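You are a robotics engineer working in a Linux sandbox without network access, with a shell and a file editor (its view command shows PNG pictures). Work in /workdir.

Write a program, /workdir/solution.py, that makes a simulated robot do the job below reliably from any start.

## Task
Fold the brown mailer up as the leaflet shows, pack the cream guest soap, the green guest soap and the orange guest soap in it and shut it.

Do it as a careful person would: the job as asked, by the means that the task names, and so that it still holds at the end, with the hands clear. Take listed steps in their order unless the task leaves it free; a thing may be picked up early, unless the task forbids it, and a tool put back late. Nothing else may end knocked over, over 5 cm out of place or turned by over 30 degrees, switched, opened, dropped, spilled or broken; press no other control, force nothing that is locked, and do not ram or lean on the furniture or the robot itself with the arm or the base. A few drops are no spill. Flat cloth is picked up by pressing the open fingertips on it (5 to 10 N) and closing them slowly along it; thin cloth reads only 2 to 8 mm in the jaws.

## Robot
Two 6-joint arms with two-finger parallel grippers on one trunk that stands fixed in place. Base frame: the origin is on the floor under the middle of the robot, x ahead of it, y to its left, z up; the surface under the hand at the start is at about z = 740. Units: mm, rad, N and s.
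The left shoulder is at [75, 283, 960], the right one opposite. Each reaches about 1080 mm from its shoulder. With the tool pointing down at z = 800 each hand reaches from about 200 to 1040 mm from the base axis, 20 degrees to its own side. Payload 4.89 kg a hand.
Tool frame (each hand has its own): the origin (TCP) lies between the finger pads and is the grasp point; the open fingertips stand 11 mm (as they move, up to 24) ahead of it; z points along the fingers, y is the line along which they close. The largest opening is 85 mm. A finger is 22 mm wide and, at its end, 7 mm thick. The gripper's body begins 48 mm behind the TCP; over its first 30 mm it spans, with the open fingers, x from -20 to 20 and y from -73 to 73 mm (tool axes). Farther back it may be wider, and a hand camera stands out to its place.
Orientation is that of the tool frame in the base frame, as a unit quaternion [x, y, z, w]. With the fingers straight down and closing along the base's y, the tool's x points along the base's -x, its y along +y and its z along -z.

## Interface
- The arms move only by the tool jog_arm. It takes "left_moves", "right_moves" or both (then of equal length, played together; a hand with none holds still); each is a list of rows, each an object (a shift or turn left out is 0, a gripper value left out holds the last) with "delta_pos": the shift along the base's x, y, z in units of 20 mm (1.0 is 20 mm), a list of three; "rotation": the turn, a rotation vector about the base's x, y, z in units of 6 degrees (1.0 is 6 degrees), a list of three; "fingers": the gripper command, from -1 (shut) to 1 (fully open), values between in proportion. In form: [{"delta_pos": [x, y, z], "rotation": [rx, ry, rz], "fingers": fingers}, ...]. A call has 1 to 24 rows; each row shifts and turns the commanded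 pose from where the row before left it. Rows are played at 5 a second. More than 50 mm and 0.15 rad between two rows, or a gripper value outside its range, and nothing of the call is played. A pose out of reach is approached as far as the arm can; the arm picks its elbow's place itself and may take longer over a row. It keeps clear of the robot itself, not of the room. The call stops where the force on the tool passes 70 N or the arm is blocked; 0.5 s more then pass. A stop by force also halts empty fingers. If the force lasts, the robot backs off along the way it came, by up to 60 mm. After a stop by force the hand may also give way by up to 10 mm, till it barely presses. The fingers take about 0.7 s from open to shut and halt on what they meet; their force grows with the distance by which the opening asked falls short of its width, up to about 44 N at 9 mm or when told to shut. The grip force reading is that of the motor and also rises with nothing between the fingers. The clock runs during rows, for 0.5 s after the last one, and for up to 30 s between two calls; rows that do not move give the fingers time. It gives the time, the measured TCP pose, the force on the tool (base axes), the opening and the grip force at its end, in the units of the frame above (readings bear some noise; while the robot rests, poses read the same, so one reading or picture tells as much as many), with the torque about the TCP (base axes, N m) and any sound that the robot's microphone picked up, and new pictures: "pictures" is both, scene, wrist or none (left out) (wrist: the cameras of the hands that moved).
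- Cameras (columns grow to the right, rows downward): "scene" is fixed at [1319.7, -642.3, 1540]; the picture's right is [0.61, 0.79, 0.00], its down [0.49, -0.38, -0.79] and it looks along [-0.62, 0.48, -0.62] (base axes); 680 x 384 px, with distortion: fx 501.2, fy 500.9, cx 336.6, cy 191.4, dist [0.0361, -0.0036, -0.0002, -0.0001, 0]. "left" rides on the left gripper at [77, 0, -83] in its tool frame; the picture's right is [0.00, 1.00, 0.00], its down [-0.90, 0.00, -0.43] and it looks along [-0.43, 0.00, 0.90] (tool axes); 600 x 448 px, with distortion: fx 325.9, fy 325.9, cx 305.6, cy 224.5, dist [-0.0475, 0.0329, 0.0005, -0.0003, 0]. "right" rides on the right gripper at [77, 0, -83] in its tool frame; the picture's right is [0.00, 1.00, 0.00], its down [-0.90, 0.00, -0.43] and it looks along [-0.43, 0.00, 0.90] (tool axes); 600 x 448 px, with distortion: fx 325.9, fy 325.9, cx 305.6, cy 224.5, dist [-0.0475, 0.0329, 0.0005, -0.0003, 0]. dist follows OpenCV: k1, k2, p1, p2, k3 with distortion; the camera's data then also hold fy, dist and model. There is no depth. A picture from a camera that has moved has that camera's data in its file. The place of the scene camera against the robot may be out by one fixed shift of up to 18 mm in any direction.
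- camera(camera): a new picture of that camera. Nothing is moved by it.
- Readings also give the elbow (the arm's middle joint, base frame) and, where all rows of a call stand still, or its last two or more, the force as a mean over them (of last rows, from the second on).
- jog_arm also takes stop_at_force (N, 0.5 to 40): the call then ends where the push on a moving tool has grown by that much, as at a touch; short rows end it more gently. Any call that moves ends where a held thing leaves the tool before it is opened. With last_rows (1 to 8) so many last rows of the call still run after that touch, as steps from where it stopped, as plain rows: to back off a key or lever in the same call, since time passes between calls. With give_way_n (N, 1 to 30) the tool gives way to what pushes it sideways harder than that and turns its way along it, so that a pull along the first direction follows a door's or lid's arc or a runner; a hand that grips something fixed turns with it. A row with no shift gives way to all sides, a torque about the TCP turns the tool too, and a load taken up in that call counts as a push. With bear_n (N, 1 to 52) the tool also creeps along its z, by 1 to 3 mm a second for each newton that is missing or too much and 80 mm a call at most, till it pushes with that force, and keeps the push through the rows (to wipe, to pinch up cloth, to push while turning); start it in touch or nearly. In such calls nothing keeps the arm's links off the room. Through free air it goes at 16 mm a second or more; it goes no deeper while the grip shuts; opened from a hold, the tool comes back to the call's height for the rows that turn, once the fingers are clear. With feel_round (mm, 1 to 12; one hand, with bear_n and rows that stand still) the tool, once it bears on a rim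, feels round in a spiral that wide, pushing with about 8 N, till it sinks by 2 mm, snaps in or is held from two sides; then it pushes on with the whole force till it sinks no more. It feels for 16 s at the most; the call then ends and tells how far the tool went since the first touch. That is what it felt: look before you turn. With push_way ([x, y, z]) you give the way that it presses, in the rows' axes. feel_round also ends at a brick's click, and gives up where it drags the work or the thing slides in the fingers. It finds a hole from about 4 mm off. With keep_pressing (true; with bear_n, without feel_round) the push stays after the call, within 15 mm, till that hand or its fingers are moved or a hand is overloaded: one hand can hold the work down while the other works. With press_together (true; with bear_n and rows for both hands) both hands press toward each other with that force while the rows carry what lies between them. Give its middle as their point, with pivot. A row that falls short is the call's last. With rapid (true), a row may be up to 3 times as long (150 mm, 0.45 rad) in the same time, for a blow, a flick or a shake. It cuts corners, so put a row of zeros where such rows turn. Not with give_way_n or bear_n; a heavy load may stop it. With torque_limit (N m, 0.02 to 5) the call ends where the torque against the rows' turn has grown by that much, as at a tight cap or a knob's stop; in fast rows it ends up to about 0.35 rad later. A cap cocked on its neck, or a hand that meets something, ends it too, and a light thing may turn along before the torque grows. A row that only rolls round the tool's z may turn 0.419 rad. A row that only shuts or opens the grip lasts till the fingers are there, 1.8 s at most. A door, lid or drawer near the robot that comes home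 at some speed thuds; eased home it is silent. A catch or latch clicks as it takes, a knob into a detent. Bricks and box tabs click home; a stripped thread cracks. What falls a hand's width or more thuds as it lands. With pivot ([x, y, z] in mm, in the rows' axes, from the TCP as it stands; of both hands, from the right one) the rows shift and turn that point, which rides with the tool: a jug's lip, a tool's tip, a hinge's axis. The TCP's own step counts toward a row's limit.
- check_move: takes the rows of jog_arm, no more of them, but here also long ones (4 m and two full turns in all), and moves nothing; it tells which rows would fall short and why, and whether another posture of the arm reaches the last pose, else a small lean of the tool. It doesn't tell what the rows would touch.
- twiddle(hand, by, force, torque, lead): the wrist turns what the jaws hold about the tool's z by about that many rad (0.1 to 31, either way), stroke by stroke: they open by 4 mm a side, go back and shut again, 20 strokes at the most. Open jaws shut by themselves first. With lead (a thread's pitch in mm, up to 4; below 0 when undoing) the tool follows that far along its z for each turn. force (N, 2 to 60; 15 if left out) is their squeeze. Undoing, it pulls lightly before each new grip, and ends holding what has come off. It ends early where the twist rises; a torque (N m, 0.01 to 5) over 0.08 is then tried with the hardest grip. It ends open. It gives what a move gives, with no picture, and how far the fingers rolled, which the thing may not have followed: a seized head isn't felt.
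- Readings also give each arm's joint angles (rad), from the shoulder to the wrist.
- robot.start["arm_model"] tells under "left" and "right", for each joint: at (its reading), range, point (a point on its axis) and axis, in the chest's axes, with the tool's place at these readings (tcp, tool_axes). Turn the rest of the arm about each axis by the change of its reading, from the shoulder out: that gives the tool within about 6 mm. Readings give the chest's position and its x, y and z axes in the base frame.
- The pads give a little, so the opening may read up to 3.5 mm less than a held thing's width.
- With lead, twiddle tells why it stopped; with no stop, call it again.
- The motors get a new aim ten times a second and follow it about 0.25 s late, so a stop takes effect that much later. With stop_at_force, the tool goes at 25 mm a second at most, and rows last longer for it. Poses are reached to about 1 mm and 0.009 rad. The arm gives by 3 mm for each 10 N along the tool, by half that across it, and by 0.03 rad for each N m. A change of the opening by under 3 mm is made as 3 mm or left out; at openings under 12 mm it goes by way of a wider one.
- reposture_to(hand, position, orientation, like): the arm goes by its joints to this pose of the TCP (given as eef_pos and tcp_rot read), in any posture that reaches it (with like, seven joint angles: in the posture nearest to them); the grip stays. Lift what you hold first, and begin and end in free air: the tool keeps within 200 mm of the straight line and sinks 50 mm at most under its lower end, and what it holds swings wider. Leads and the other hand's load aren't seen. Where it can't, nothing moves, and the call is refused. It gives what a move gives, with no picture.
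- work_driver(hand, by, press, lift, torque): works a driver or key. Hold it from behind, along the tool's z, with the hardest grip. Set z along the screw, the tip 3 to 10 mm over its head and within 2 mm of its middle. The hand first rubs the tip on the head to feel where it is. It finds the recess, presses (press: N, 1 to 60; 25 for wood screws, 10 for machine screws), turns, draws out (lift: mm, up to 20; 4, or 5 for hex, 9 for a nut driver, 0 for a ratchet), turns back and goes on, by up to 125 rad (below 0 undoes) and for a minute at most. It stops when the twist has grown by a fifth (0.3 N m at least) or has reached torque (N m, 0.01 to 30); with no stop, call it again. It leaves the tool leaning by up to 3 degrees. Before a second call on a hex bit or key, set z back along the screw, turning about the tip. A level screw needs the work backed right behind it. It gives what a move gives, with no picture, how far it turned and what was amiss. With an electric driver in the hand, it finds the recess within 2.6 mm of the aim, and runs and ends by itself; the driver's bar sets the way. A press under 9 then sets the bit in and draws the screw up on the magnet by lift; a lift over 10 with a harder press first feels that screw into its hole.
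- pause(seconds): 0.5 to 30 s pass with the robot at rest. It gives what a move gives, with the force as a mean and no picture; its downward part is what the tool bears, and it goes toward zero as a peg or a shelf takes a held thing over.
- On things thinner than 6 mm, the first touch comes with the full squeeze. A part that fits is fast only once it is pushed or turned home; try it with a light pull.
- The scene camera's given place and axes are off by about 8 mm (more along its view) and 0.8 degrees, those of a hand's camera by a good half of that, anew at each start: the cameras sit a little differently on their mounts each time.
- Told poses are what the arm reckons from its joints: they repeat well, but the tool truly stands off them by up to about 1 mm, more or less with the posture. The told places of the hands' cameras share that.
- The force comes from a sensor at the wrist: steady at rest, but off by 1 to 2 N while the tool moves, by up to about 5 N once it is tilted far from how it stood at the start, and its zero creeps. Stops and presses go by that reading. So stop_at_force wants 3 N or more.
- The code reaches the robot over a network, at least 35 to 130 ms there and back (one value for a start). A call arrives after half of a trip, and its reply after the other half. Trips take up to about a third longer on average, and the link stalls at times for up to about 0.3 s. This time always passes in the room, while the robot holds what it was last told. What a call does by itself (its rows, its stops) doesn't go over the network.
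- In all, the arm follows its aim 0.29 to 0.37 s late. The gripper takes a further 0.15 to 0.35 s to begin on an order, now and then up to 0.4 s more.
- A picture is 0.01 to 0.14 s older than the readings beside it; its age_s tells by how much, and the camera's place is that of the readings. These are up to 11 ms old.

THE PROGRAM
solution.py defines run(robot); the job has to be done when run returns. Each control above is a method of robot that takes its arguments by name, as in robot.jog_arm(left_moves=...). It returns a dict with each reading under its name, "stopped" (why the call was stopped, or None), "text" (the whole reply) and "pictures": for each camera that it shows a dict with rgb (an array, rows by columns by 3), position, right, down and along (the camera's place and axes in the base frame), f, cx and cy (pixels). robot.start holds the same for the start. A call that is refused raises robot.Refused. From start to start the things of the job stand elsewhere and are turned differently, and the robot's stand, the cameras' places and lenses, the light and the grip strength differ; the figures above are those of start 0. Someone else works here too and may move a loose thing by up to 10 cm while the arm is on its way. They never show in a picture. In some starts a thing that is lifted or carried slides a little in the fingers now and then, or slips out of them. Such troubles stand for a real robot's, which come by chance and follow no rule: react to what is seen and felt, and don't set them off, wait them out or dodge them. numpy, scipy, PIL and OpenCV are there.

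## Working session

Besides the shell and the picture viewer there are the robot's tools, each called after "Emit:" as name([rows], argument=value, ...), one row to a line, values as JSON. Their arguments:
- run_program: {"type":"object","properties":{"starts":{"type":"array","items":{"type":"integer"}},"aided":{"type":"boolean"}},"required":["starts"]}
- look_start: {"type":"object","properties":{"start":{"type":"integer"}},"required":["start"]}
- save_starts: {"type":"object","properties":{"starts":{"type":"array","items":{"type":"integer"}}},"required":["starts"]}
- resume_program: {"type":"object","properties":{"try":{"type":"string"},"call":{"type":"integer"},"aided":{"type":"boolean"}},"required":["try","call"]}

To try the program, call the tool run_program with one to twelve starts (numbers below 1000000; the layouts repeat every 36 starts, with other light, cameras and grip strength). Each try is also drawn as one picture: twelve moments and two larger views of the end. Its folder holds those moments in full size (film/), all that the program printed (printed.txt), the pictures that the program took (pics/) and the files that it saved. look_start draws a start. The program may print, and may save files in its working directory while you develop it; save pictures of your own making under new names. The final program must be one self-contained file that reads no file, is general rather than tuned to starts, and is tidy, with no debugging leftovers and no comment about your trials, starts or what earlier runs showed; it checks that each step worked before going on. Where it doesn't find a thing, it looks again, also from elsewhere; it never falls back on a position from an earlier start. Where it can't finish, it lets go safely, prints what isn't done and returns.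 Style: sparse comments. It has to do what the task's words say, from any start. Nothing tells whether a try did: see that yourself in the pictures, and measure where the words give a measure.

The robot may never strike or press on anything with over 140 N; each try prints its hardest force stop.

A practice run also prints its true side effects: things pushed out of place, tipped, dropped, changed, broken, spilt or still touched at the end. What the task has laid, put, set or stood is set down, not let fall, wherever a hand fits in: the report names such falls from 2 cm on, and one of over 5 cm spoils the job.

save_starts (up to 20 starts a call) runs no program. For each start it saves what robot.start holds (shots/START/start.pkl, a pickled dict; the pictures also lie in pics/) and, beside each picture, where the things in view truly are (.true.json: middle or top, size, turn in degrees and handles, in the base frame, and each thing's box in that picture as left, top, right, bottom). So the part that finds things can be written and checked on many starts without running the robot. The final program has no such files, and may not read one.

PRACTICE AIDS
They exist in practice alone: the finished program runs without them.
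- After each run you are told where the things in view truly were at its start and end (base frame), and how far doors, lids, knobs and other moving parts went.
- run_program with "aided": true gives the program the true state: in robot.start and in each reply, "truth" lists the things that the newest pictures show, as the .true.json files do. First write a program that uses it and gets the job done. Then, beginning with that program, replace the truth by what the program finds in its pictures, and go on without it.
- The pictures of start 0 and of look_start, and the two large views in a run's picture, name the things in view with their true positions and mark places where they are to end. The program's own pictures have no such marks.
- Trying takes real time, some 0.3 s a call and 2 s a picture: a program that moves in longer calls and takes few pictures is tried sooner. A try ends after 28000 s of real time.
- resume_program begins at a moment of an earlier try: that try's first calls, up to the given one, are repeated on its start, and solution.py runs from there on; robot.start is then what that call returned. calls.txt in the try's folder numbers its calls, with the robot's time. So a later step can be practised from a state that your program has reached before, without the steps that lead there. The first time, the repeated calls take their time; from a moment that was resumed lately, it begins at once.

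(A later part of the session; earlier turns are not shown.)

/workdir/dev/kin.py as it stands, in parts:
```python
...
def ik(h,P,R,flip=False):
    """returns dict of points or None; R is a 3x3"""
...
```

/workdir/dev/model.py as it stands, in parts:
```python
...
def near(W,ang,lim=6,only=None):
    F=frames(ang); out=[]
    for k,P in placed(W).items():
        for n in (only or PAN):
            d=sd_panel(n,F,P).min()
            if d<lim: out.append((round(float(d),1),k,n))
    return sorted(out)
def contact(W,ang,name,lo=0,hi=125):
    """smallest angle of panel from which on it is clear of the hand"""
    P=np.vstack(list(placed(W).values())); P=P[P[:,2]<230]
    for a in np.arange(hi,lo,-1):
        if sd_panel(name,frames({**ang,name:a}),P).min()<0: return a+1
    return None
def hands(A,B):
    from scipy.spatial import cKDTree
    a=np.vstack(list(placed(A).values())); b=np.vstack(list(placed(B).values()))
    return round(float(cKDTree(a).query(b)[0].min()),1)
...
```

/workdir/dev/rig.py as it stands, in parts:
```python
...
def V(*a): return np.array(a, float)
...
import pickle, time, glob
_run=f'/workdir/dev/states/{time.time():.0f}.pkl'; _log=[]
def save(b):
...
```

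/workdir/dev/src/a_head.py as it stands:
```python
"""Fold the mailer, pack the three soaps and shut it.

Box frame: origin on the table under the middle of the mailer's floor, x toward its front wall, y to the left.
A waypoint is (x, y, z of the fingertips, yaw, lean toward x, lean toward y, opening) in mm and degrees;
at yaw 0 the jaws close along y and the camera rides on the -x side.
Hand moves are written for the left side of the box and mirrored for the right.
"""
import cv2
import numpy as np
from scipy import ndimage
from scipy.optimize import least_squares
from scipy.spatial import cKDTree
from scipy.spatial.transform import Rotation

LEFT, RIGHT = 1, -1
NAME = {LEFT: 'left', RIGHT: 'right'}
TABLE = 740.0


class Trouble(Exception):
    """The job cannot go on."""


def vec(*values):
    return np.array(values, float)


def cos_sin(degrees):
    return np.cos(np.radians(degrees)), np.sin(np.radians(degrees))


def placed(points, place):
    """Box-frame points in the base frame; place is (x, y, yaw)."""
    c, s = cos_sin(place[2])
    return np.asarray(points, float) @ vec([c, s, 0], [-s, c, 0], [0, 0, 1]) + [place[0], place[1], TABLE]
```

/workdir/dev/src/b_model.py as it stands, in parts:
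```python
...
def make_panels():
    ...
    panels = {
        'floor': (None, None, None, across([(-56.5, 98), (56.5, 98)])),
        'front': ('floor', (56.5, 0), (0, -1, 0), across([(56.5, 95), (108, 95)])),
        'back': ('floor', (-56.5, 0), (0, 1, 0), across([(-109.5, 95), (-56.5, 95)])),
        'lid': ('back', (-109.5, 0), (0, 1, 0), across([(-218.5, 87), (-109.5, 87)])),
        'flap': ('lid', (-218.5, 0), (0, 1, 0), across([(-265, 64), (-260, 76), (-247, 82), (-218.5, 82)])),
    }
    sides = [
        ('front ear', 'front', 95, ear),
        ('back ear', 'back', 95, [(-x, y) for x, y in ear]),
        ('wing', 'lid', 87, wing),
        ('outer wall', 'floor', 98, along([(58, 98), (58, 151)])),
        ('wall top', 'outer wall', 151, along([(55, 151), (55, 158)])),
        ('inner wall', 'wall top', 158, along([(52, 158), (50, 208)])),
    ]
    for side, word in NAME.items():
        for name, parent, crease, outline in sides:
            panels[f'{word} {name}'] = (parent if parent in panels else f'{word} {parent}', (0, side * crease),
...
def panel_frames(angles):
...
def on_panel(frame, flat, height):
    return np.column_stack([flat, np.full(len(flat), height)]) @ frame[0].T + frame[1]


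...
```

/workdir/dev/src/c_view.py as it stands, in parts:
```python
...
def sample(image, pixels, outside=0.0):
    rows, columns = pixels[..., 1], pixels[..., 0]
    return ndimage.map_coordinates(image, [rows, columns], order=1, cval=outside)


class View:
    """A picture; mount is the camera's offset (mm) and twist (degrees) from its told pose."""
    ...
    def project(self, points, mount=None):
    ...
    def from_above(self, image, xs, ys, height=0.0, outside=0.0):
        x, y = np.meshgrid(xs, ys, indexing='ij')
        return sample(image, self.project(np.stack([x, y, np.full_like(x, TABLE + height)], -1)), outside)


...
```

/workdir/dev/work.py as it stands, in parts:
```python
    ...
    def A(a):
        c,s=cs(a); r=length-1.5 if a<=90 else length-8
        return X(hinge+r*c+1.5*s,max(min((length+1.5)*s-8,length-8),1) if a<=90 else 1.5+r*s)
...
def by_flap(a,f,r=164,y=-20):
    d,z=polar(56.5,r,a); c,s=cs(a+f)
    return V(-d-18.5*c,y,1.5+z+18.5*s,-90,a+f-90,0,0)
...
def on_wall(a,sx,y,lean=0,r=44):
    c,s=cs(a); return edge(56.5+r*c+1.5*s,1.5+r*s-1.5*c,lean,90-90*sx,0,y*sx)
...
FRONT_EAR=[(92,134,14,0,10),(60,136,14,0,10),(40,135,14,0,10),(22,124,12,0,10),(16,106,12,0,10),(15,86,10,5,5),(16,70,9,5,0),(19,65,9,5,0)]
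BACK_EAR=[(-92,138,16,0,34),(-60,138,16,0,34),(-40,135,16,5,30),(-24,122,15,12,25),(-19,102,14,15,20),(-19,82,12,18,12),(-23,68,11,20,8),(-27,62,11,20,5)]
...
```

View /workdir/v/all.png

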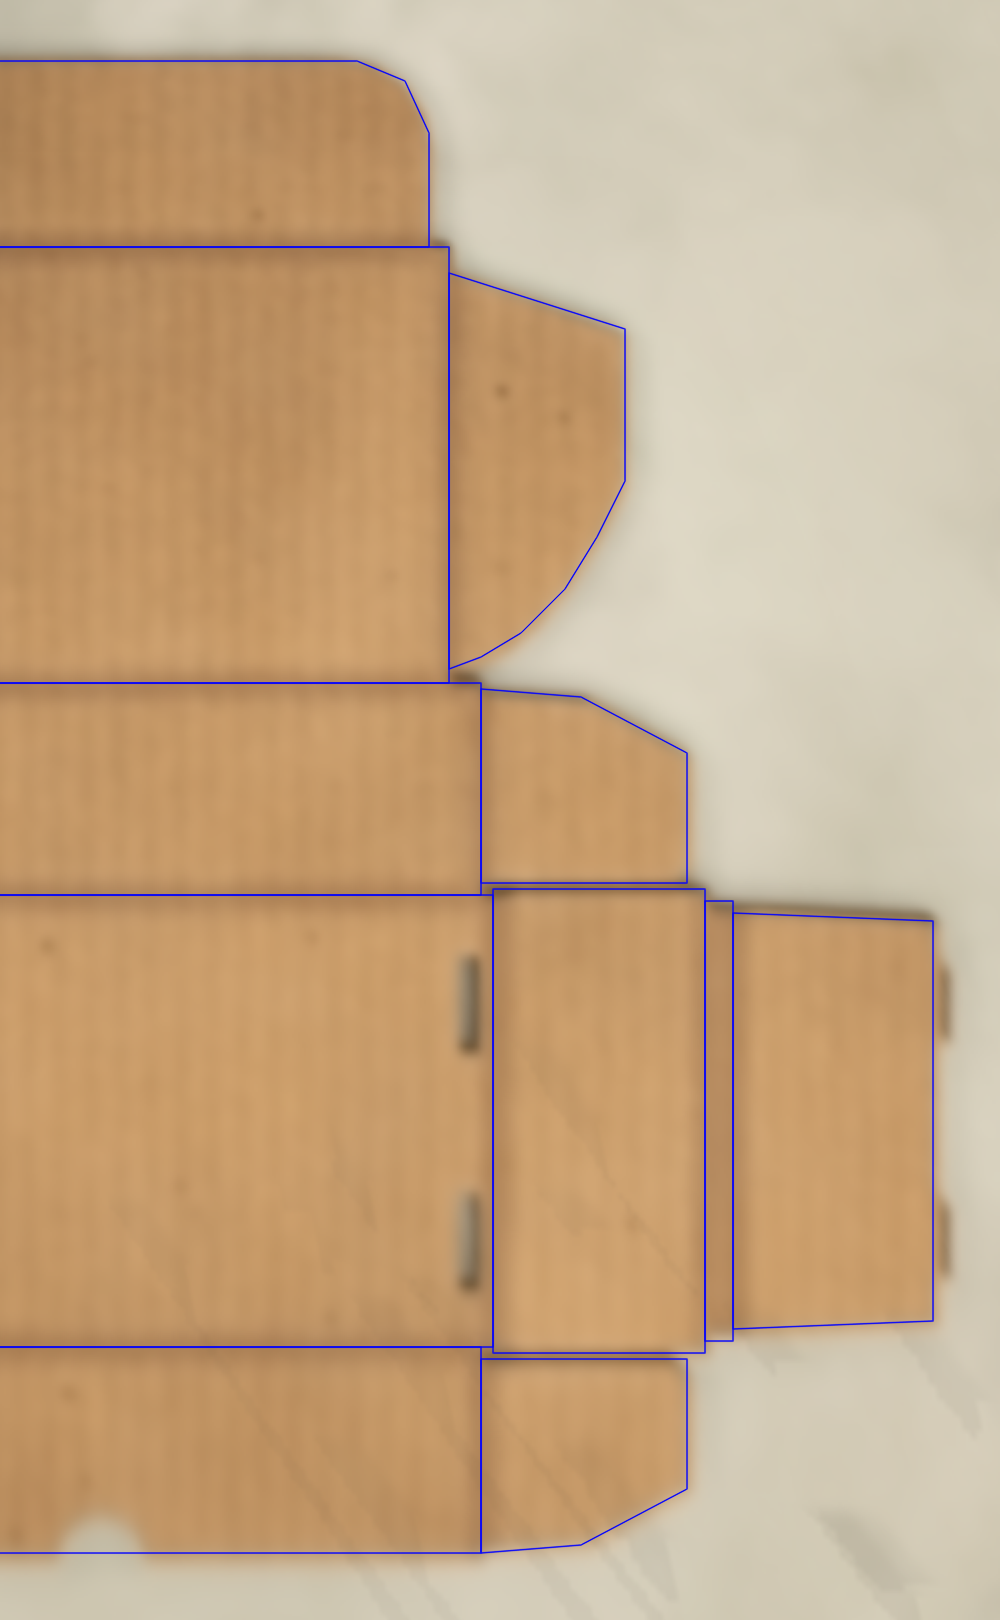

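```bash
cd /workdir; cat > dev/src/d_find.py <<'EOF'
def search_mailer(view, centre, span, yaws, angles):
    """The place near centre where the mailer's shape best covers brown and is ringed by table."""
    level = np.percentile(view.brown[view.lit > 0], 25)
    card = np.clip((view.brown - level - 0.08) / 0.04, -1, 1) * view.lit
    frames = panel_frames(angles)
    inside = []
    for name, panel in PANELS.items():
        flat = rim(panel[3], 40)[0]
        inside.append(on_panel(frames[name], 0.8 * flat + 0.2 * flat.mean(0), CARD))
    inside = np.vstack(inside)
    grid = np.mgrid[-320:180:22, -264:265:22, 0:1].reshape(3, -1).T
    gap = cKDTree(inside[:, :2]).query(grid[:, :2])[0]
    ring = grid[(gap > 32) & (gap < 50) & (np.linalg.norm(grid[:, :2], axis=1) > 60)]
    shifts = np.mgrid[-span:span + 1:12, -span:span + 1:12, 0:1].reshape(3, -1).T
    best = (-np.inf, None)
    for yaw in yaws:
        within, around = (sample(card, view.project(shifts[:, None] + placed(points, (*centre, yaw)))).mean(1)
                          for points in (inside, ring))
        score = within - around
        if score.max() > best[0]:
            best = score.max(), vec(*(shifts[score.argmax(), :2] + centre), yaw)
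    return best


def survey_table(views, place):
    """The table's near edge, and points of what else stands on it."""
    cell = 3.0
    xs, ys = place[0] + np.arange(-560, 200, cell), place[1] + np.arange(-400, 620, cell)
    blank = np.zeros((len(xs), len(ys)), np.uint8)
    for panel in PANELS.values():
        corners = placed([(*corner, 0) for corner in panel[3]], place)[:, :2]
        cv2.fillConvexPoly(blank, ((corners - [xs[0], ys[0]])[:, ::-1] / cell).round().astype(np.int32), 1)
    sharp, steps = np.zeros(blank.shape, bool), np.zeros(len(xs))
    for view in views:
        hand, _ = ndimage.label(view.lit == 0)
        hand = ndimage.binary_dilation(np.isin(hand, hand[-1][hand[-1] > 0]), iterations=12)
        detail = np.abs(view.grey - cv2.GaussianBlur(view.grey, (0, 0), 1.4))
        sharp |= view.from_above(detail * ~hand, xs, ys) > 0.04
        lane = view.from_above(view.grey, xs, place[1] + np.arange(-120, 120, cell), outside=np.nan)
        rise = np.median(np.abs(np.roll(lane, 2, 0) - np.roll(lane, -2, 0)), 1)
        steps = np.fmax(steps, rise * (xs < place[0] - 290))
    if not (steps > 0.25).any():
        return None, None
    first = np.flatnonzero(steps > 0.25)[-1]
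    edge = xs[max(first - 3, 0) + steps[max(first - 3, 0):first + 1].argmax()]
    sharp &= ~ndimage.binary_dilation(blank, iterations=3) & (xs > edge + 20)[:, None]
    groups, _ = ndimage.label(ndimage.binary_dilation(sharp, iterations=2))
    sharp &= np.bincount(groups[sharp], minlength=groups.max() + 1)[groups] > 60
    rows, columns = np.nonzero(sharp)
    return edge, np.column_stack([xs[rows], ys[columns]])


EOF
cat > dev/src/e_hands.py <<'EOF'
# ---------------------------------------------------------------- the hands

DOWN = Rotation.from_quat([0, 1, 0, 0])


def attitude(yaw, lean_x, lean_y):
    return Rotation.from_rotvec([-lean_y, lean_x, 0], degrees=True) * Rotation.from_euler('z', yaw, degrees=True) * DOWN


def tip_length(opening):
    return np.sqrt(57.5 ** 2 - (opening / 2 - 5.7) ** 2) - 33.2


def tool_pose(way):
    rotation = attitude(*way[3:6])
    return way[:3] - tip_length(way[6]) * rotation.apply([0, 0, 1]), rotation


def turned(way, degrees):
    c, s = cos_sin(degrees)
    x, y, z, yaw, lean_x, lean_y, opening = way
    return vec(c * x - s * y, s * x + c * y, z, yaw + degrees, c * lean_x - s * lean_y, s * lean_x + c * lean_y, opening)


def in_base(way, place):
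    return shifted(turned(way, place[2]), place[0], place[1], TABLE)


def in_box(way, place):
    return turned(shifted(way, -place[0], -place[1], -TABLE), -place[2])


def shifted(way, x=0.0, y=0.0, z=0.0):
    return vec(*way) + [x, y, z, 0, 0, 0, 0]


def raised(way, z):
    return vec(*way[:2], z, *way[3:])


def opened(way, opening):
    return vec(*way[:6], opening)


def mirrored(way, side):
    return vec(*way) * [1, side, 1, side, 1, side, 1]


def arm_joints(side, way):
    """Heading of the arm's plane, how far the arm is stretched, and balls (x, y, z, radius) along its outer part."""
    tcp, rotation = tool_pose(way)
    along = rotation.apply([0, 0, 1])
    base, wrist = vec(60, 420 * side, 960), tcp - 242 * along
    dx, dy = (wrist - base)[:2]
    heading = np.arctan2(dy, dx) + side * np.arcsin(134 / max(np.hypot(dx, dy), 140))
    ahead, aside = vec(np.cos(heading), np.sin(heading), 0), vec(-np.sin(heading), np.cos(heading), 0)
    link = np.cross(along, aside)
    knee = wrist - 100 * link / np.linalg.norm(link)
    end = knee + side * 127 * aside
    stretch = np.hypot((end - base) @ ahead, end[2] - base[2])
    lift = (np.arctan2(end[2] - base[2], (end - base) @ ahead)
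            + np.arccos(min((425 ** 2 + stretch ** 2 - 392 ** 2) / (850 * stretch), 1)))
    elbow = base + 425 * (np.cos(lift) * ahead + vec(0, 0, np.sin(lift)))
    links = [(tcp - 60 * along, wrist), (wrist, knee), (knee, end + side * 20 * aside), (end, elbow)]
    return np.degrees(heading), stretch, np.vstack([np.linspace(a, b, 12) for a, b in links])


class Blocked(Trouble):
    """A hand ran into something."""


class Hands:
    """Plays waypoints. A hand keeps its aim between moves, so an aim inside the work keeps pressing."""

    def __init__(self, robot):
        self.robot, self.reply = robot, robot.start
        self.place = vec(0, 0, 0)
        self.mounts = {side: np.zeros(6) for side in NAME}
        self.aim = {side: vec(0, 0, 0, 0, 0, 0, min(self.width(side), 85)) for side in NAME}
        self.aim = {side: self.measured(side) for side in NAME}
        self.clicks = 0

    def width(self, side):
        return self.reply[NAME[side] + '_grip_width']

    def force(self, side):
        return turned(vec(*self.reply[NAME[side] + '_force'], 0, 0, 0, 0), -self.place[2])[:3]

    def measured(self, side):
        rotation = Rotation.from_quat(self.reply[NAME[side] + '_tcp_rot'])
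        along = rotation.apply([0, 0, 1])
        lean = -along[:2] / max(np.hypot(*along[:2]), 1e-9) * np.degrees(np.arccos(np.clip(-along[2], -1, 1)))
        yaw = -(attitude(0, *lean).inv() * rotation).as_rotvec(degrees=True)[2]
        aim = self.aim[side]
        tips = vec(*self.reply[NAME[side] + '_eef_pos']) + tip_length(aim[6]) * along
        return vec(*tips, aim[3] + (yaw - aim[3] + 180) % 360 - 180, *lean, aim[6])

    def here(self, side):
        return in_box(self.aim[side], self.place)

    def move(self, side, ways, **options):
        """Moves one hand along waypoints that are written for the left side."""
        return self.go(**{NAME[side]: [mirrored(way, side) for way in ways]}, **options)

    def go(self, left=None, right=None, step=40.0, settle=0, carrying=False):
        """Gives False if a carried thing was lost on the way."""
        paths = {side: [self.aim[side]] + [in_base(way, self.place) for way in ways]
                 for side, ways in ((LEFT, left), (RIGHT, right)) if ways}
        todo = {side: [] for side in paths}
        for i in range(1, max(map(len, paths.values()))):
            legs = {side: (path[min(i, len(path)) - 1], path[min(i, len(path) - 1)]) for side, path in paths.items()}
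            count = max(max(np.linalg.norm(tool_pose(b)[0] - tool_pose(a)[0]) / step,
                            (abs(b[3] - a[3]) + np.linalg.norm(b[4:6] - a[4:6])) / 8, 1) for a, b in legs.values())
            for side, (a, b) in legs.items():
                todo[side] += list(np.linspace(a, b, int(np.ceil(count - 1e-6)) + 1)[1:])
        return self.play({side: ways + ways[-1:] * settle for side, ways in todo.items()}, carrying)

    def play(self, todo, carrying):
        while any(todo.values()):
            rows = {NAME[side] + '_moves': [self.row(a, b) for a, b in zip([self.aim[side]] + ways, ways[:24])]
                    for side, ways in todo.items()}
            self.reply = self.robot.jog_arm(**rows)
            self.clicks += sum(line.count('click') for line in self.reply['text'].splitlines() if 'heard' in line)
            stop = self.reply['stopped']
            if not stop:
                self.aim.update({side: ways[:24][-1] for side, ways in todo.items()})
                todo = {side: ways[24:] for side, ways in todo.items()}
                continue
            # A stop sets both aims back to where the hands are.
            before = dict(self.aim)
            done = int(re.search(r'row (\d+)|$', stop).group(1) or 1)
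            for side, ways in todo.items():
                self.aim[side] = ways[min(done, len(ways)) - 1]
            self.aim = {side: self.measured(side) for side in NAME}
            if 'left the tool' not in stop:
                raise Blocked(stop)
            if carrying:
                return False
            rest = {side: todo[side][done:] or todo[side][-1:] if side in todo else [before[side]] for side in NAME}
            self.go(*([in_box(way, self.place) for way in rest[side]] for side in (LEFT, RIGHT)))
            break
        return True

    @staticmethod
    def row(a, b):
        (start, was), (end, now) = tool_pose(a), tool_pose(b)
        return dict(delta_pos=((end - start) / 20).tolist(),
                    rotation=((now * was.inv()).as_rotvec(degrees=True) / 6).tolist(),
                    fingers=float(np.clip((b[6] - 43.1) / 42.3, -1, 1)))

    def wait(self, seconds):
        self.reply = self.robot.pause(seconds=seconds)

    def view(self, side):
        return View(self.robot.camera(camera=NAME[side])['pictures'][NAME[side]], self.mounts[side])

    def travel(self, side, way, height=240.0):
        """Up, across and down to a waypoint."""
        here = self.here(side)
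        height = max(height, here[2], way[2])
        self.go(**{NAME[side]: [raised(here, height), raised(way, height), way]})

    def park(self, side):
        x = min(self.place[0], 600) - self.place[0]
        self.travel(side, vec(x, 300 * side, 280 - 40 * side, -60 * side, 0, 0, 60))

    def hold(self, side, way, force, push=(0, 0)):
        """Pins the mailer to the table from just above the waypoint, ready for a push along the table."""
        self.go(**{NAME[side]: [shifted(way, z=14)]})
        rest = self.force(side)
        self.go(**{NAME[side]: [shifted(way, z=-5)]}, step=10, settle=1)
        missing = vec(-push[0], -push[1], force) - (self.force(side) - rest)
        self.go(**{NAME[side]: [shifted(self.here(side), *-missing / [3.5, 3.5, 2.2])]}, settle=1)
        if (self.force(side) - rest)[2] < force / 2:
            raise Blocked('nothing to hold the mailer by')


EOF
sed -i 's/^import cv2$/import re\n\nimport cv2/' dev/src/a_head.py
cat > /tmp/t.py <<'EOF'
import sys; sys.path.insert(0,'/workdir/dev')
from work import *
import model as M
H=V(-150,45,0,-45,0,30,0)
for y in (10,40): print('flap',y,[M.hands(edge(d,z,0,180,0,-y),H) for d,z in ((275,0),(250,25),(220,38))])
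for y in (20,35):
    g=by_flap(0,90,162,y); g[3]=90
    print('pinch',y,M.hands(g+V(-12,0,0,0,0,0,60),H),M.hands(g,H))
H=V(0,65,0,-90,25,20,0)
for y in (-20,0,10):
    r=[]
    for w in [(60,25),(90,15),(100,15),(114,10)]:
        g=by_flap(*w,y=y); g[3]=90; r.append(M.hands(g,H))
    print('arc',y,r)
H=V(-22,20,0,-90,-10,25,0)
for y in (-25,-10,0): print('front',y,[M.hands(on_wall(a,1,y),H) for a in (90,130,155)])
base=dict(front=88,back=88,flap=25)
for nm,P,yaws in (('beL',BACK_EAR,(-110,-110,-120,-135,-145,-150,-150,-150)),('feL',FRONT_EAR,[-150]*8)):
    for (x,y,z,lx,ly),yw in zip(P,yaws):
        r=[]
        for yaw in (-150,yw):
            w=V(x,y,z,yaw,lx,ly,0); a=M.contact(w,base,nm,-30,179)
            r.append((a,M.near(w,{**base,nm:a or 0},6,only=[k for k in M.PAN if k!=nm])[:2]))
        w[:3]+=[360,200,740]; P_,R=tcp(w); A=kin.ik('left',P_,R.as_matrix())
        print(nm,x,y,r,'j7',round(np.degrees(A['j7'])),'D',round(A['D']))
EOF
python3 /tmp/t.py; grep -rh "left the tool" runs/*/printed.txt | head -3
```

```text
flap 10 [59.8, 44.8, 17.6]
flap 40 [50.4, 38.3, 9.3]
pinch 20 9.2 9.0
pinch 35 0.4 1.7
arc -20 [159.9, 123.8, 106.1, 88.9]
arc 0 [148.9, 107.7, 88.6, 70.9]
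arc 10 [144.2, 100.0, 79.8, 62.1]
front -25 [44.3, 24.5, 14.3]
front -10 [31.2, 13.9, 2.6]
front 0 [22.8, 7.7, 1.5]
beL -92 138 [(np.int64(-19), []), (np.int64(-26), [])] j7 -170 D 107
beL -60 138 [(np.int64(18), []), (np.int64(13), [])] j7 -163 D 135
beL -40 135 [(np.int64(39), []), (np.int64(39), [])] j7 -162 D 174
beL -24 122 [(np.int64(64), []), (np.int64(67), [])] j7 -165 D 220
beL -19 102 [(np.int64(98), []), (np.int64(99), [])] j7 -166 D 240
beL -19 82 [(np.int64(128), [(4.9, 'pad-', 'base'), (5.0, 'pad+', 'base')]), (np.int64(128), [(4.9, 'pad-', 'base'), (5.0, 'pad+', 'base')])] j7 -160 D 263
beL -23 68 [(np.int64(145), [(3.8, 'pad+', 'base'), (4.0, 'pad-', 'base')]), (np.int64(145), [(3.8, 'pad+', 'base'), (4.0, 'pad-', 'base')])] j7 -154 D 278
beL -27 62 [(np.int64(154), [(3.9, 'pad+', 'base'), (4.3, 'pad-', 'base')]), (np.int64(154), [(3.9, 'pad+', 'base'), (4.3, 'pad-', 'base')])] j7 -151 D 280
feL 92 134 [(np.int64(-19), []), (np.int64(-19), [])] j7 -164 D 277
feL 60 136 [(np.int64(17), []), (np.int64(17), [])] j7 -166 D 244
feL 40 135 [(np.int64(41), []), (np.int64(41), [])] j7 -167 D 224
feL 22 124 [(np.int64(71), []), (np.int64(71), [])] j7 -166 D 206
feL 16 106 [(np.int64(95), []), (np.int64(95), [])] j7 -163 D 203
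feL 15 86 [(np.int64(136), [(5.6, 'pad-', 'base'), (5.7, 'pad+', 'base')]), (np.int64(136), [(5.6, 'pad-', 'base'), (5.7, 'pad+', 'base')])] j7 -154 D 239
feL 16 70 [(np.int64(152), [(5.0, 'pad+', 'base'), (5.2, 'pad-', 'base')]), (np.int64(152), [(5.0, 'pad+', 'base'), (5.2, 'pad-', 'base')])] j7 -147 D 254
feL 19 65 [(np.int64(154), [(5.0, 'pad+', 'base'), (5.2, 'pad-', 'base')]), (np.int64(154), [(5.0, 'pad+', 'base'), (5.2, 'pad-', 'base')])] j7 -147 D 259
 t=166 L(-1.6,173.6,60.8) F(-2,1,-0) w74.8 R(15.4,-188.0,91.1) F(-0,0,-1) w0.0 stopped in row 3 (left hand): the held thing left the tool; the commanded pose i 
 t=212 L(0.1,220.0,149.8) F(0,0,0) w0.0 R(-2.0,-177.3,71.2) F(-0,-0,-0) w74.8 stopped in row 3 (right hand): the held thing left the tool; the commanded pose  
roll t=369 R(1.2,-88.3,19.2) F(-1,-0,-1) w23.5 stopped in row 5 (right hand): the held thing left the tool; the commanded pose      R.inner=66 R.wall top=93 @578,-65,742,0
```

```bash
cd /workdir; cat > dev/src/f_paths.py <<'EOF'
# ---------------------------------------------------------------- paths

ON_LID = vec(-150, 60, 0, -45, 0, 30, 0)
BEHIND_FRONT = vec(-22, 67, 0, -90, -10, 25, 0)
BEFORE_BACK = vec(0, 75, 0, -90, 25, 20, 0)
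ON_SIDE = vec(0, 178, 0, -90, 0, 20, 76)
ON_FLOOR = vec(0, 35, 0, -90, 10, 13, 0)
ON_WALL = vec(12, 101, 55, -90, 4, 12, 46)

# Creases spring back by two fifths, so whatever has to stand square is folded to about 150 degrees.
EARS = {
    'back ear': [(-88, 136, 16, -110, 0, 32, 0), (-60, 138, 16, -110, 0, 32, 0), (-40, 135, 16, -120, 5, 30, 0),
                 (-24, 122, 15, -135, 12, 25, 0), (-19, 102, 14, -145, 15, 20, 0), (-19, 82, 12, -150, 18, 12, 0),
                 (-23, 68, 11, -150, 20, 8, 0), (-27, 62, 11, -150, 20, 5, 0)],
    'front ear': [(88, 134, 18, -150, 0, 0, 0), (60, 136, 16, -150, 0, 0, 0), (40, 135, 14, -150, 0, 5, 0),
                  (22, 124, 12, -150, 0, 10, 0), (16, 106, 12, -150, 0, 10, 0), (15, 86, 10, -150, 5, 5, 0),
                  (16, 70, 9, -150, 5, 0, 0), (19, 65, 9, -150, 5, 0, 0)],
}
WING = [(-80, 111, 92, -130, 0, 32, 0), (-57, 120, 92, -135, 0, 32, 0), (-40, 116, 92, -145, 8, 30, 0),
        (-28, 105, 92, -150, 15, 25, 0), (-22, 89, 92, -150, 20, 20, 0), (-25, 75, 92, -150, 24, 16, 0),
        (-33, 63, 92, -150, 26, 14, 0)]


def fingertip(distance, z, direction, aside, yaw, lean=0.0):
    """Shut fingers whose inner tip edge lies at a distance from the origin, leaning outward."""
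    c, s = cos_sin(lean)
    way = turned(vec(distance + 11 * c, aside, z - 11 * s, 0, lean, 0, 0), direction)
    way[3] = yaw
    return way


def on_long_wall(angle, direction, y, lean=0.0):
    c, s = cos_sin(angle)
    return fingertip(56.5 + 44 * c + 1.5 * s, 1.5 + 44 * s - 1.5 * c, direction, y * cos_sin(direction)[0], 0, lean)


def pinching_flap(back, flap, y, radius=162.0):
    """The grip on the flap while back wall and lid stand in line at an angle."""
    c, s = cos_sin(back)
    flap_c, flap_s = cos_sin(back + flap)
    return vec(-56.5 - radius * c - 18.5 * flap_c, y, 1.5 + radius * s + 18.5 * flap_s, 90, back + flap - 90, 0, 0)


def jaws(inner, outer, z):
    """Fingers on either side of a side wall."""
    return vec(0, (inner + outer) / 2, z, -180, 0, 0, outer - inner)


def tucking(lid, flap, along, lean):
    """The fingertip's end on the flap's edge, or its corner on the flap's face along mm from the crease."""
    c, s = cos_sin(90 - lid)
    flap_c, flap_s = cos_sin(90 - lid - flap)
    x, z = -55.6 + 109 * c + along * flap_c - 1.5 * flap_s, 54.5 + 109 * s + along * flap_s + 1.5 * flap_c
    ahead = 1.5 if along > 46 else 11
    lean_c, lean_s = cos_sin(lean)
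    return vec(x + ahead * lean_c, 0, z - ahead * lean_s, 0, lean, 0, 0)


EOF
cat > dev/src/g_plan.py <<'EOF'
# ---------------------------------------------------------------- where to work

FLAT_SHAPE = [(-58, 58, 211), (-220, 108, 147)]
WALLED_SHAPE = [(-58, 58, 211), (-70, 70, 147)]


class Room:
    """The table's near edge, the leaflet on the right and the low things around the blank."""

    def __init__(self, edge, things, place):
        self.edge, self.things = edge, things
        right = things[(things[:, 1] < place[1] - 100) & (things[:, 0] < place[0] + 60)]
        self.leaflet = right[(right @ [0.4, 1]).argmax()] if len(right) > 100 else None

    def lane(self, x, y, shape, margin=25):
        """The range of y near y in which the mailer fits at x; a single value where it is tight."""
        low, high = -np.inf, np.inf
        for rear, front, half in shape:
            beside = self.things[(self.things[:, 0] > x + rear - margin) & (self.things[:, 0] < x + front + margin), 1]
            low = max(low, beside[beside < y].max(initial=-np.inf) + half + margin)
            high = min(high, beside[beside > y].min(initial=np.inf) - half - margin)
        return (low, high) if low < high else ((low + high) / 2,) * 2

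    def route(self, start, x, y, shape):
        """Places from start to x through the gap between the things, then as far toward y as there is room."""
        places, now = [], start[1]
        for step in np.linspace(start[0], x, int(abs(x - start[0]) / 12) + 2):
            now = np.clip(min(now + 4, max(y, now)), *self.lane(step, now, shape))
            places.append(vec(step, now, 0))
        goal = np.clip(y, *self.lane(x, now, shape))
        return places + [vec(x, step, 0) for step in np.linspace(now, goal, int(abs(goal - now) / 20) + 2)[1:]]

    def leaflet_gap(self, ways, place):
        """How near the right arm comes to the leaflet, a tent 265 mm high and 190 mm deep."""
        if self.leaflet is None:
            return np.inf
        balls = np.vstack([arm_joints(RIGHT, in_base(mirrored(way, RIGHT), place))[2] for way in ways])
        tent = np.vstack([np.linspace((foot, 0), (-124, 265), 40) for foot in (0, -190)]) + [self.leaflet[0], TABLE]
        around = cKDTree(tent).query(balls[:, [0, 2]])[0]
        return np.hypot(around, np.maximum(balls[:, 1] - self.leaflet[1], 0)).min() - 44

    def flat_place(self, start):
        """Within easy reach of both arms, with as much room at the sides as there is."""
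        def merit(x):
            y = self.route(start, x, start[1] + 30, FLAT_SHAPE)[-1][1]
            low, high = self.lane(x, y, FLAT_SHAPE, 10)
            return min(high - low, 40) + min(y - start[1], 30) - 0.05 * abs(x - 620)
        nearest = min(max(self.edge + 140, 520), start[0])
        return max(np.arange(nearest, max(min(start[0], 680), nearest) + 1, 10), key=merit), start[1] + 30

    def edge_places(self, start):
        """At the near edge the right wrist stays behind the leaflet; the left wrist must not reach its stop."""
        x = self.edge + 62
        ways = [ON_SIDE, jaws(220, 220, 0), *EARS['back ear'], *EARS['front ear']]
        ys = np.arange(start[1] + 60, start[1] + 260, 10)
        right = max(ys, key=lambda y: min(self.leaflet_gap(ways, (x, y, 0)), 35) - 0.01 * y
                    - max(165 - arm_joints(LEFT, in_base(EARS['back ear'][0], (x, y, 0)))[1], 0))
        left = right
        while arm_joints(LEFT, in_base(jaws(172, 172, 20), (x, left, 0)))[0] > -8:
            left -= 5
        return (x, right), (x, left)


EOF
cat > /tmp/t.py <<'EOF'
import glob,pickle
for f in sorted(glob.glob('/workdir/dev/src/[a-g]_*.py')): exec(open(f).read())
np.set_printoptions(precision=0,suppress=True,linewidth=170)
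L=pickle.load(open('dev/layouts.pkl','rb'))
for s in range(36):
    l=L[s]; m=vec(*l['m'],0); C=l['C'][[0,1,3,2,0]]; c=l['leaf']
    P=np.vstack([np.linspace(a,b,60) for a,b in zip(C,C[1:])]+[np.linspace(c,c-[190,0],90),np.linspace(c,c-[0,300],90)])
    R=Room(m[0]-430,P,m)
    A=R.route(m,*R.flat_place(m),FLAT_SHAPE)[-1]
    b2,b1=R.edge_places(m); B2=R.route(A,*b2,WALLED_SHAPE)[-1]; B1=R.route(B2,*b1,WALLED_SHAPE)[-1]
    un=lambda ws:[mirrored(w,-1) for w in ws]
    g=lambda ws,p:round(R.leaflet_gap(ws,p))
    print(s,m[:2],'A',A[:2]-m[:2],g(un([pinching_flap(0,90,20),on_long_wall(0,0,22),on_long_wall(155,0,22),fingertip(120,0,0,22,0)]),A),'B2',B2[:2],round(B2[1]-m[1]),[g(w,B2) for w in ([ON_SIDE],[jaws(220,220,0)],EARS['back ear'],EARS['front ear'],[jaws(95,95,13)])],
      'B1',round(B1[1]),[g(w,B1) for w in ([ON_FLOOR],[shifted(ON_WALL,z=-4)],WING)])
EOF
python3 /tmp/t.py
```

```text
0 [790. -60.] A [-140.   30.] 47 B2 [422. 190.] 250 [3, 32, 10, 71, 148] B1 60 [16, 11, 40]
1 [740. -60.] A [-120.   30.] 49 B2 [372.   0.] 60 [-24, 14, -27, -27, -2] B1 0 [-36, 12, 17]
2 [ 890. -160.] A [-270.   30.] 82 B2 [ 522. -100.] 60 [41, 46, 41, 45, 119] B1 -100 [76, 112, 70]
3 [790. -60.] A [-170.   30.] 69 B2 [422. 190.] 250 [56, 73, 45, 90, 162] B1 60 [42, 57, 55]
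4 [ 840. -260.] A [-220.   30.] 84 B2 [ 472. -120.] 140 [50, 92, 48, 36, 103] B1 -120 [75, 79, 77]
5 [740. -60.] A [-210.   30.] 83 B2 [372. 190.] 250 [12, 41, 18, 78, 156] B1 65 [28, 17, 39]
6 [ 790. -210.] A [-170.   30.] 89 B2 [ 422. -140.] 70 [40, 42, 38, 56, 128] B1 -140 [85, 113, 67]
7 [ 790. -110.] A [-240.   30.] 72 B2 [422.  40.] 150 [89, 89, 39, 35, 97] B1 40 [75, 64, 64]
8 [ 890. -210.] A [-270.   30.] 74 B2 [522. -80.] 130 [59, 94, 50, 37, 107] B1 -80 [78, 82, 78]
9 [ 740. -110.] A [-120.   30.] 81 B2 [372. -50.] 60 [36, 37, 28, 23, 83] B1 -50 [42, 89, 62]
10 [ 740. -110.] A [-120.   30.] 79 B2 [372. -50.] 60 [28, 37, 16, 8, 69] B1 -50 [30, 74, 61]
11 [ 790. -160.] A [-170.   30.] 83 B2 [422.  90.] 250 [40, 60, 38, 88, 160] B1 60 [128, 80, 58]
12 [ 840. -260.] A [-220.   30.] 86 B2 [ 472. -150.] 110 [42, 74, 52, 45, 119] B1 -150 [84, 101, 76]
13 [ 740. -110.] A [-120.   30.] 49 B2 [372. -50.] 60 [-28, 14, -21, -24, 10] B1 -50 [-28, 24, 15]
14 [ 790. -210.] A [-270.   15.] 47 B2 [ 422. -120.] 90 [37, 47, 40, 41, 113] B1 -120 [71, 110, 70]
15 [ 840. -110.] A [-220.   30.] 92 B2 [472. 140.] 250 [35, 62, 39, 94, 168] B1 50 [78, 44, 49]
16 [ 790. -210.] A [-170.   30.] 99 B2 [ 422. -100.] 110 [48, 73, 54, 36, 107] B1 -100 [72, 95, 80]
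17 [ 790. -210.] A [-250.   30.] 70 B2 [422. -80.] 130 [61, 91, 51, 37, 105] B1 -80 [75, 86, 79]
18 [ 790. -210.] A [-170.   30.] 93 B2 [422. -50.] 160 [71, 101, 47, 37, 99] B1 -50 [75, 73, 73]
19 [ 840. -110.] A [-220.   30.] 82 B2 [472. 140.] 250 [32, 55, 31, 83, 156] B1 50 [67, 38, 49]
20 [ 890. -210.] A [-270.   30.] 70 B2 [522. -80.] 130 [56, 90, 49, 35, 106] B1 -80 [76, 82, 78]
21 [ 790. -110.] A [-170.   30.] 74 B2 [422. 140.] 250 [22, 50, 28, 86, 161] B1 60 [80, 39, 41]
22 [740. -60.] A [-120.   30.] 59 B2 [372. 190.] 250 [28, 54, 28, 85, 162] B1 65 [35, 30, 44]
23 [ 840. -110.] A [-220.   30.] 69 B2 [472.  40.] 150 [89, 102, 48, 37, 104] B1 40 [78, 74, 71]
24 [ 790. -110.] A [-170.   30.] 95 B2 [422.  40.] 150 [92, 85, 36, 39, 99] B1 40 [79, 64, 63]
25 [ 740. -110.] A [-90.  21.] 49 B2 [372. -50.] 60 [25, 23, 21, 19, 78] B1 -50 [36, 85, 50]
26 [ 743. -217.] A [-123.   30.] 97 B2 [ 375. -127.] 90 [37, 51, 43, 40, 110] B1 -127 [70, 109, 71]
27 [790. -60.] A [-270.   18.] 51 B2 [422. 190.] 250 [43, 66, 40, 91, 166] B1 60 [40, 44, 52]
28 [ 790. -260.] A [-170.   30.] 102 B2 [ 422. -170.] 90 [39, 59, 50, 56, 132] B1 -170 [91, 121, 73]
29 [790. -60.] A [-170.   30.] 74 B2 [422. 190.] 250 [52, 72, 45, 93, 166] B1 60 [43, 52, 54]
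30 [ 890. -210.] A [-270.   30.] 78 B2 [ 522. -110.] 100 [43, 70, 54, 36, 112] B1 -110 [75, 95, 77]
31 [ 840. -110.] A [-220.   30.] 85 B2 [472. 140.] 250 [28, 53, 29, 84, 158] B1 50 [68, 36, 48]
32 [ 840. -210.] A [-220.   30.] 56 B2 [ 472. -120.] 90 [42, 45, 41, 51, 124] B1 -120 [81, 116, 69]
33 [ 892. -267.] A [-270.   30.] 74 B2 [ 524. -177.] 90 [40, 49, 43, 62, 142] B1 -177 [99, 121, 72]
34 [ 890. -110.] A [-270.   30.] 66 B2 [522.  80.] 190 [74, 71, 37, 61, 121] B1 45 [77, 61, 61]
35 [790. -60.] A [-170.   36.] 45 B2 [422. 190.] 250 [-14, 15, -5, 58, 135] B1 60 [5, 3, 36]
```

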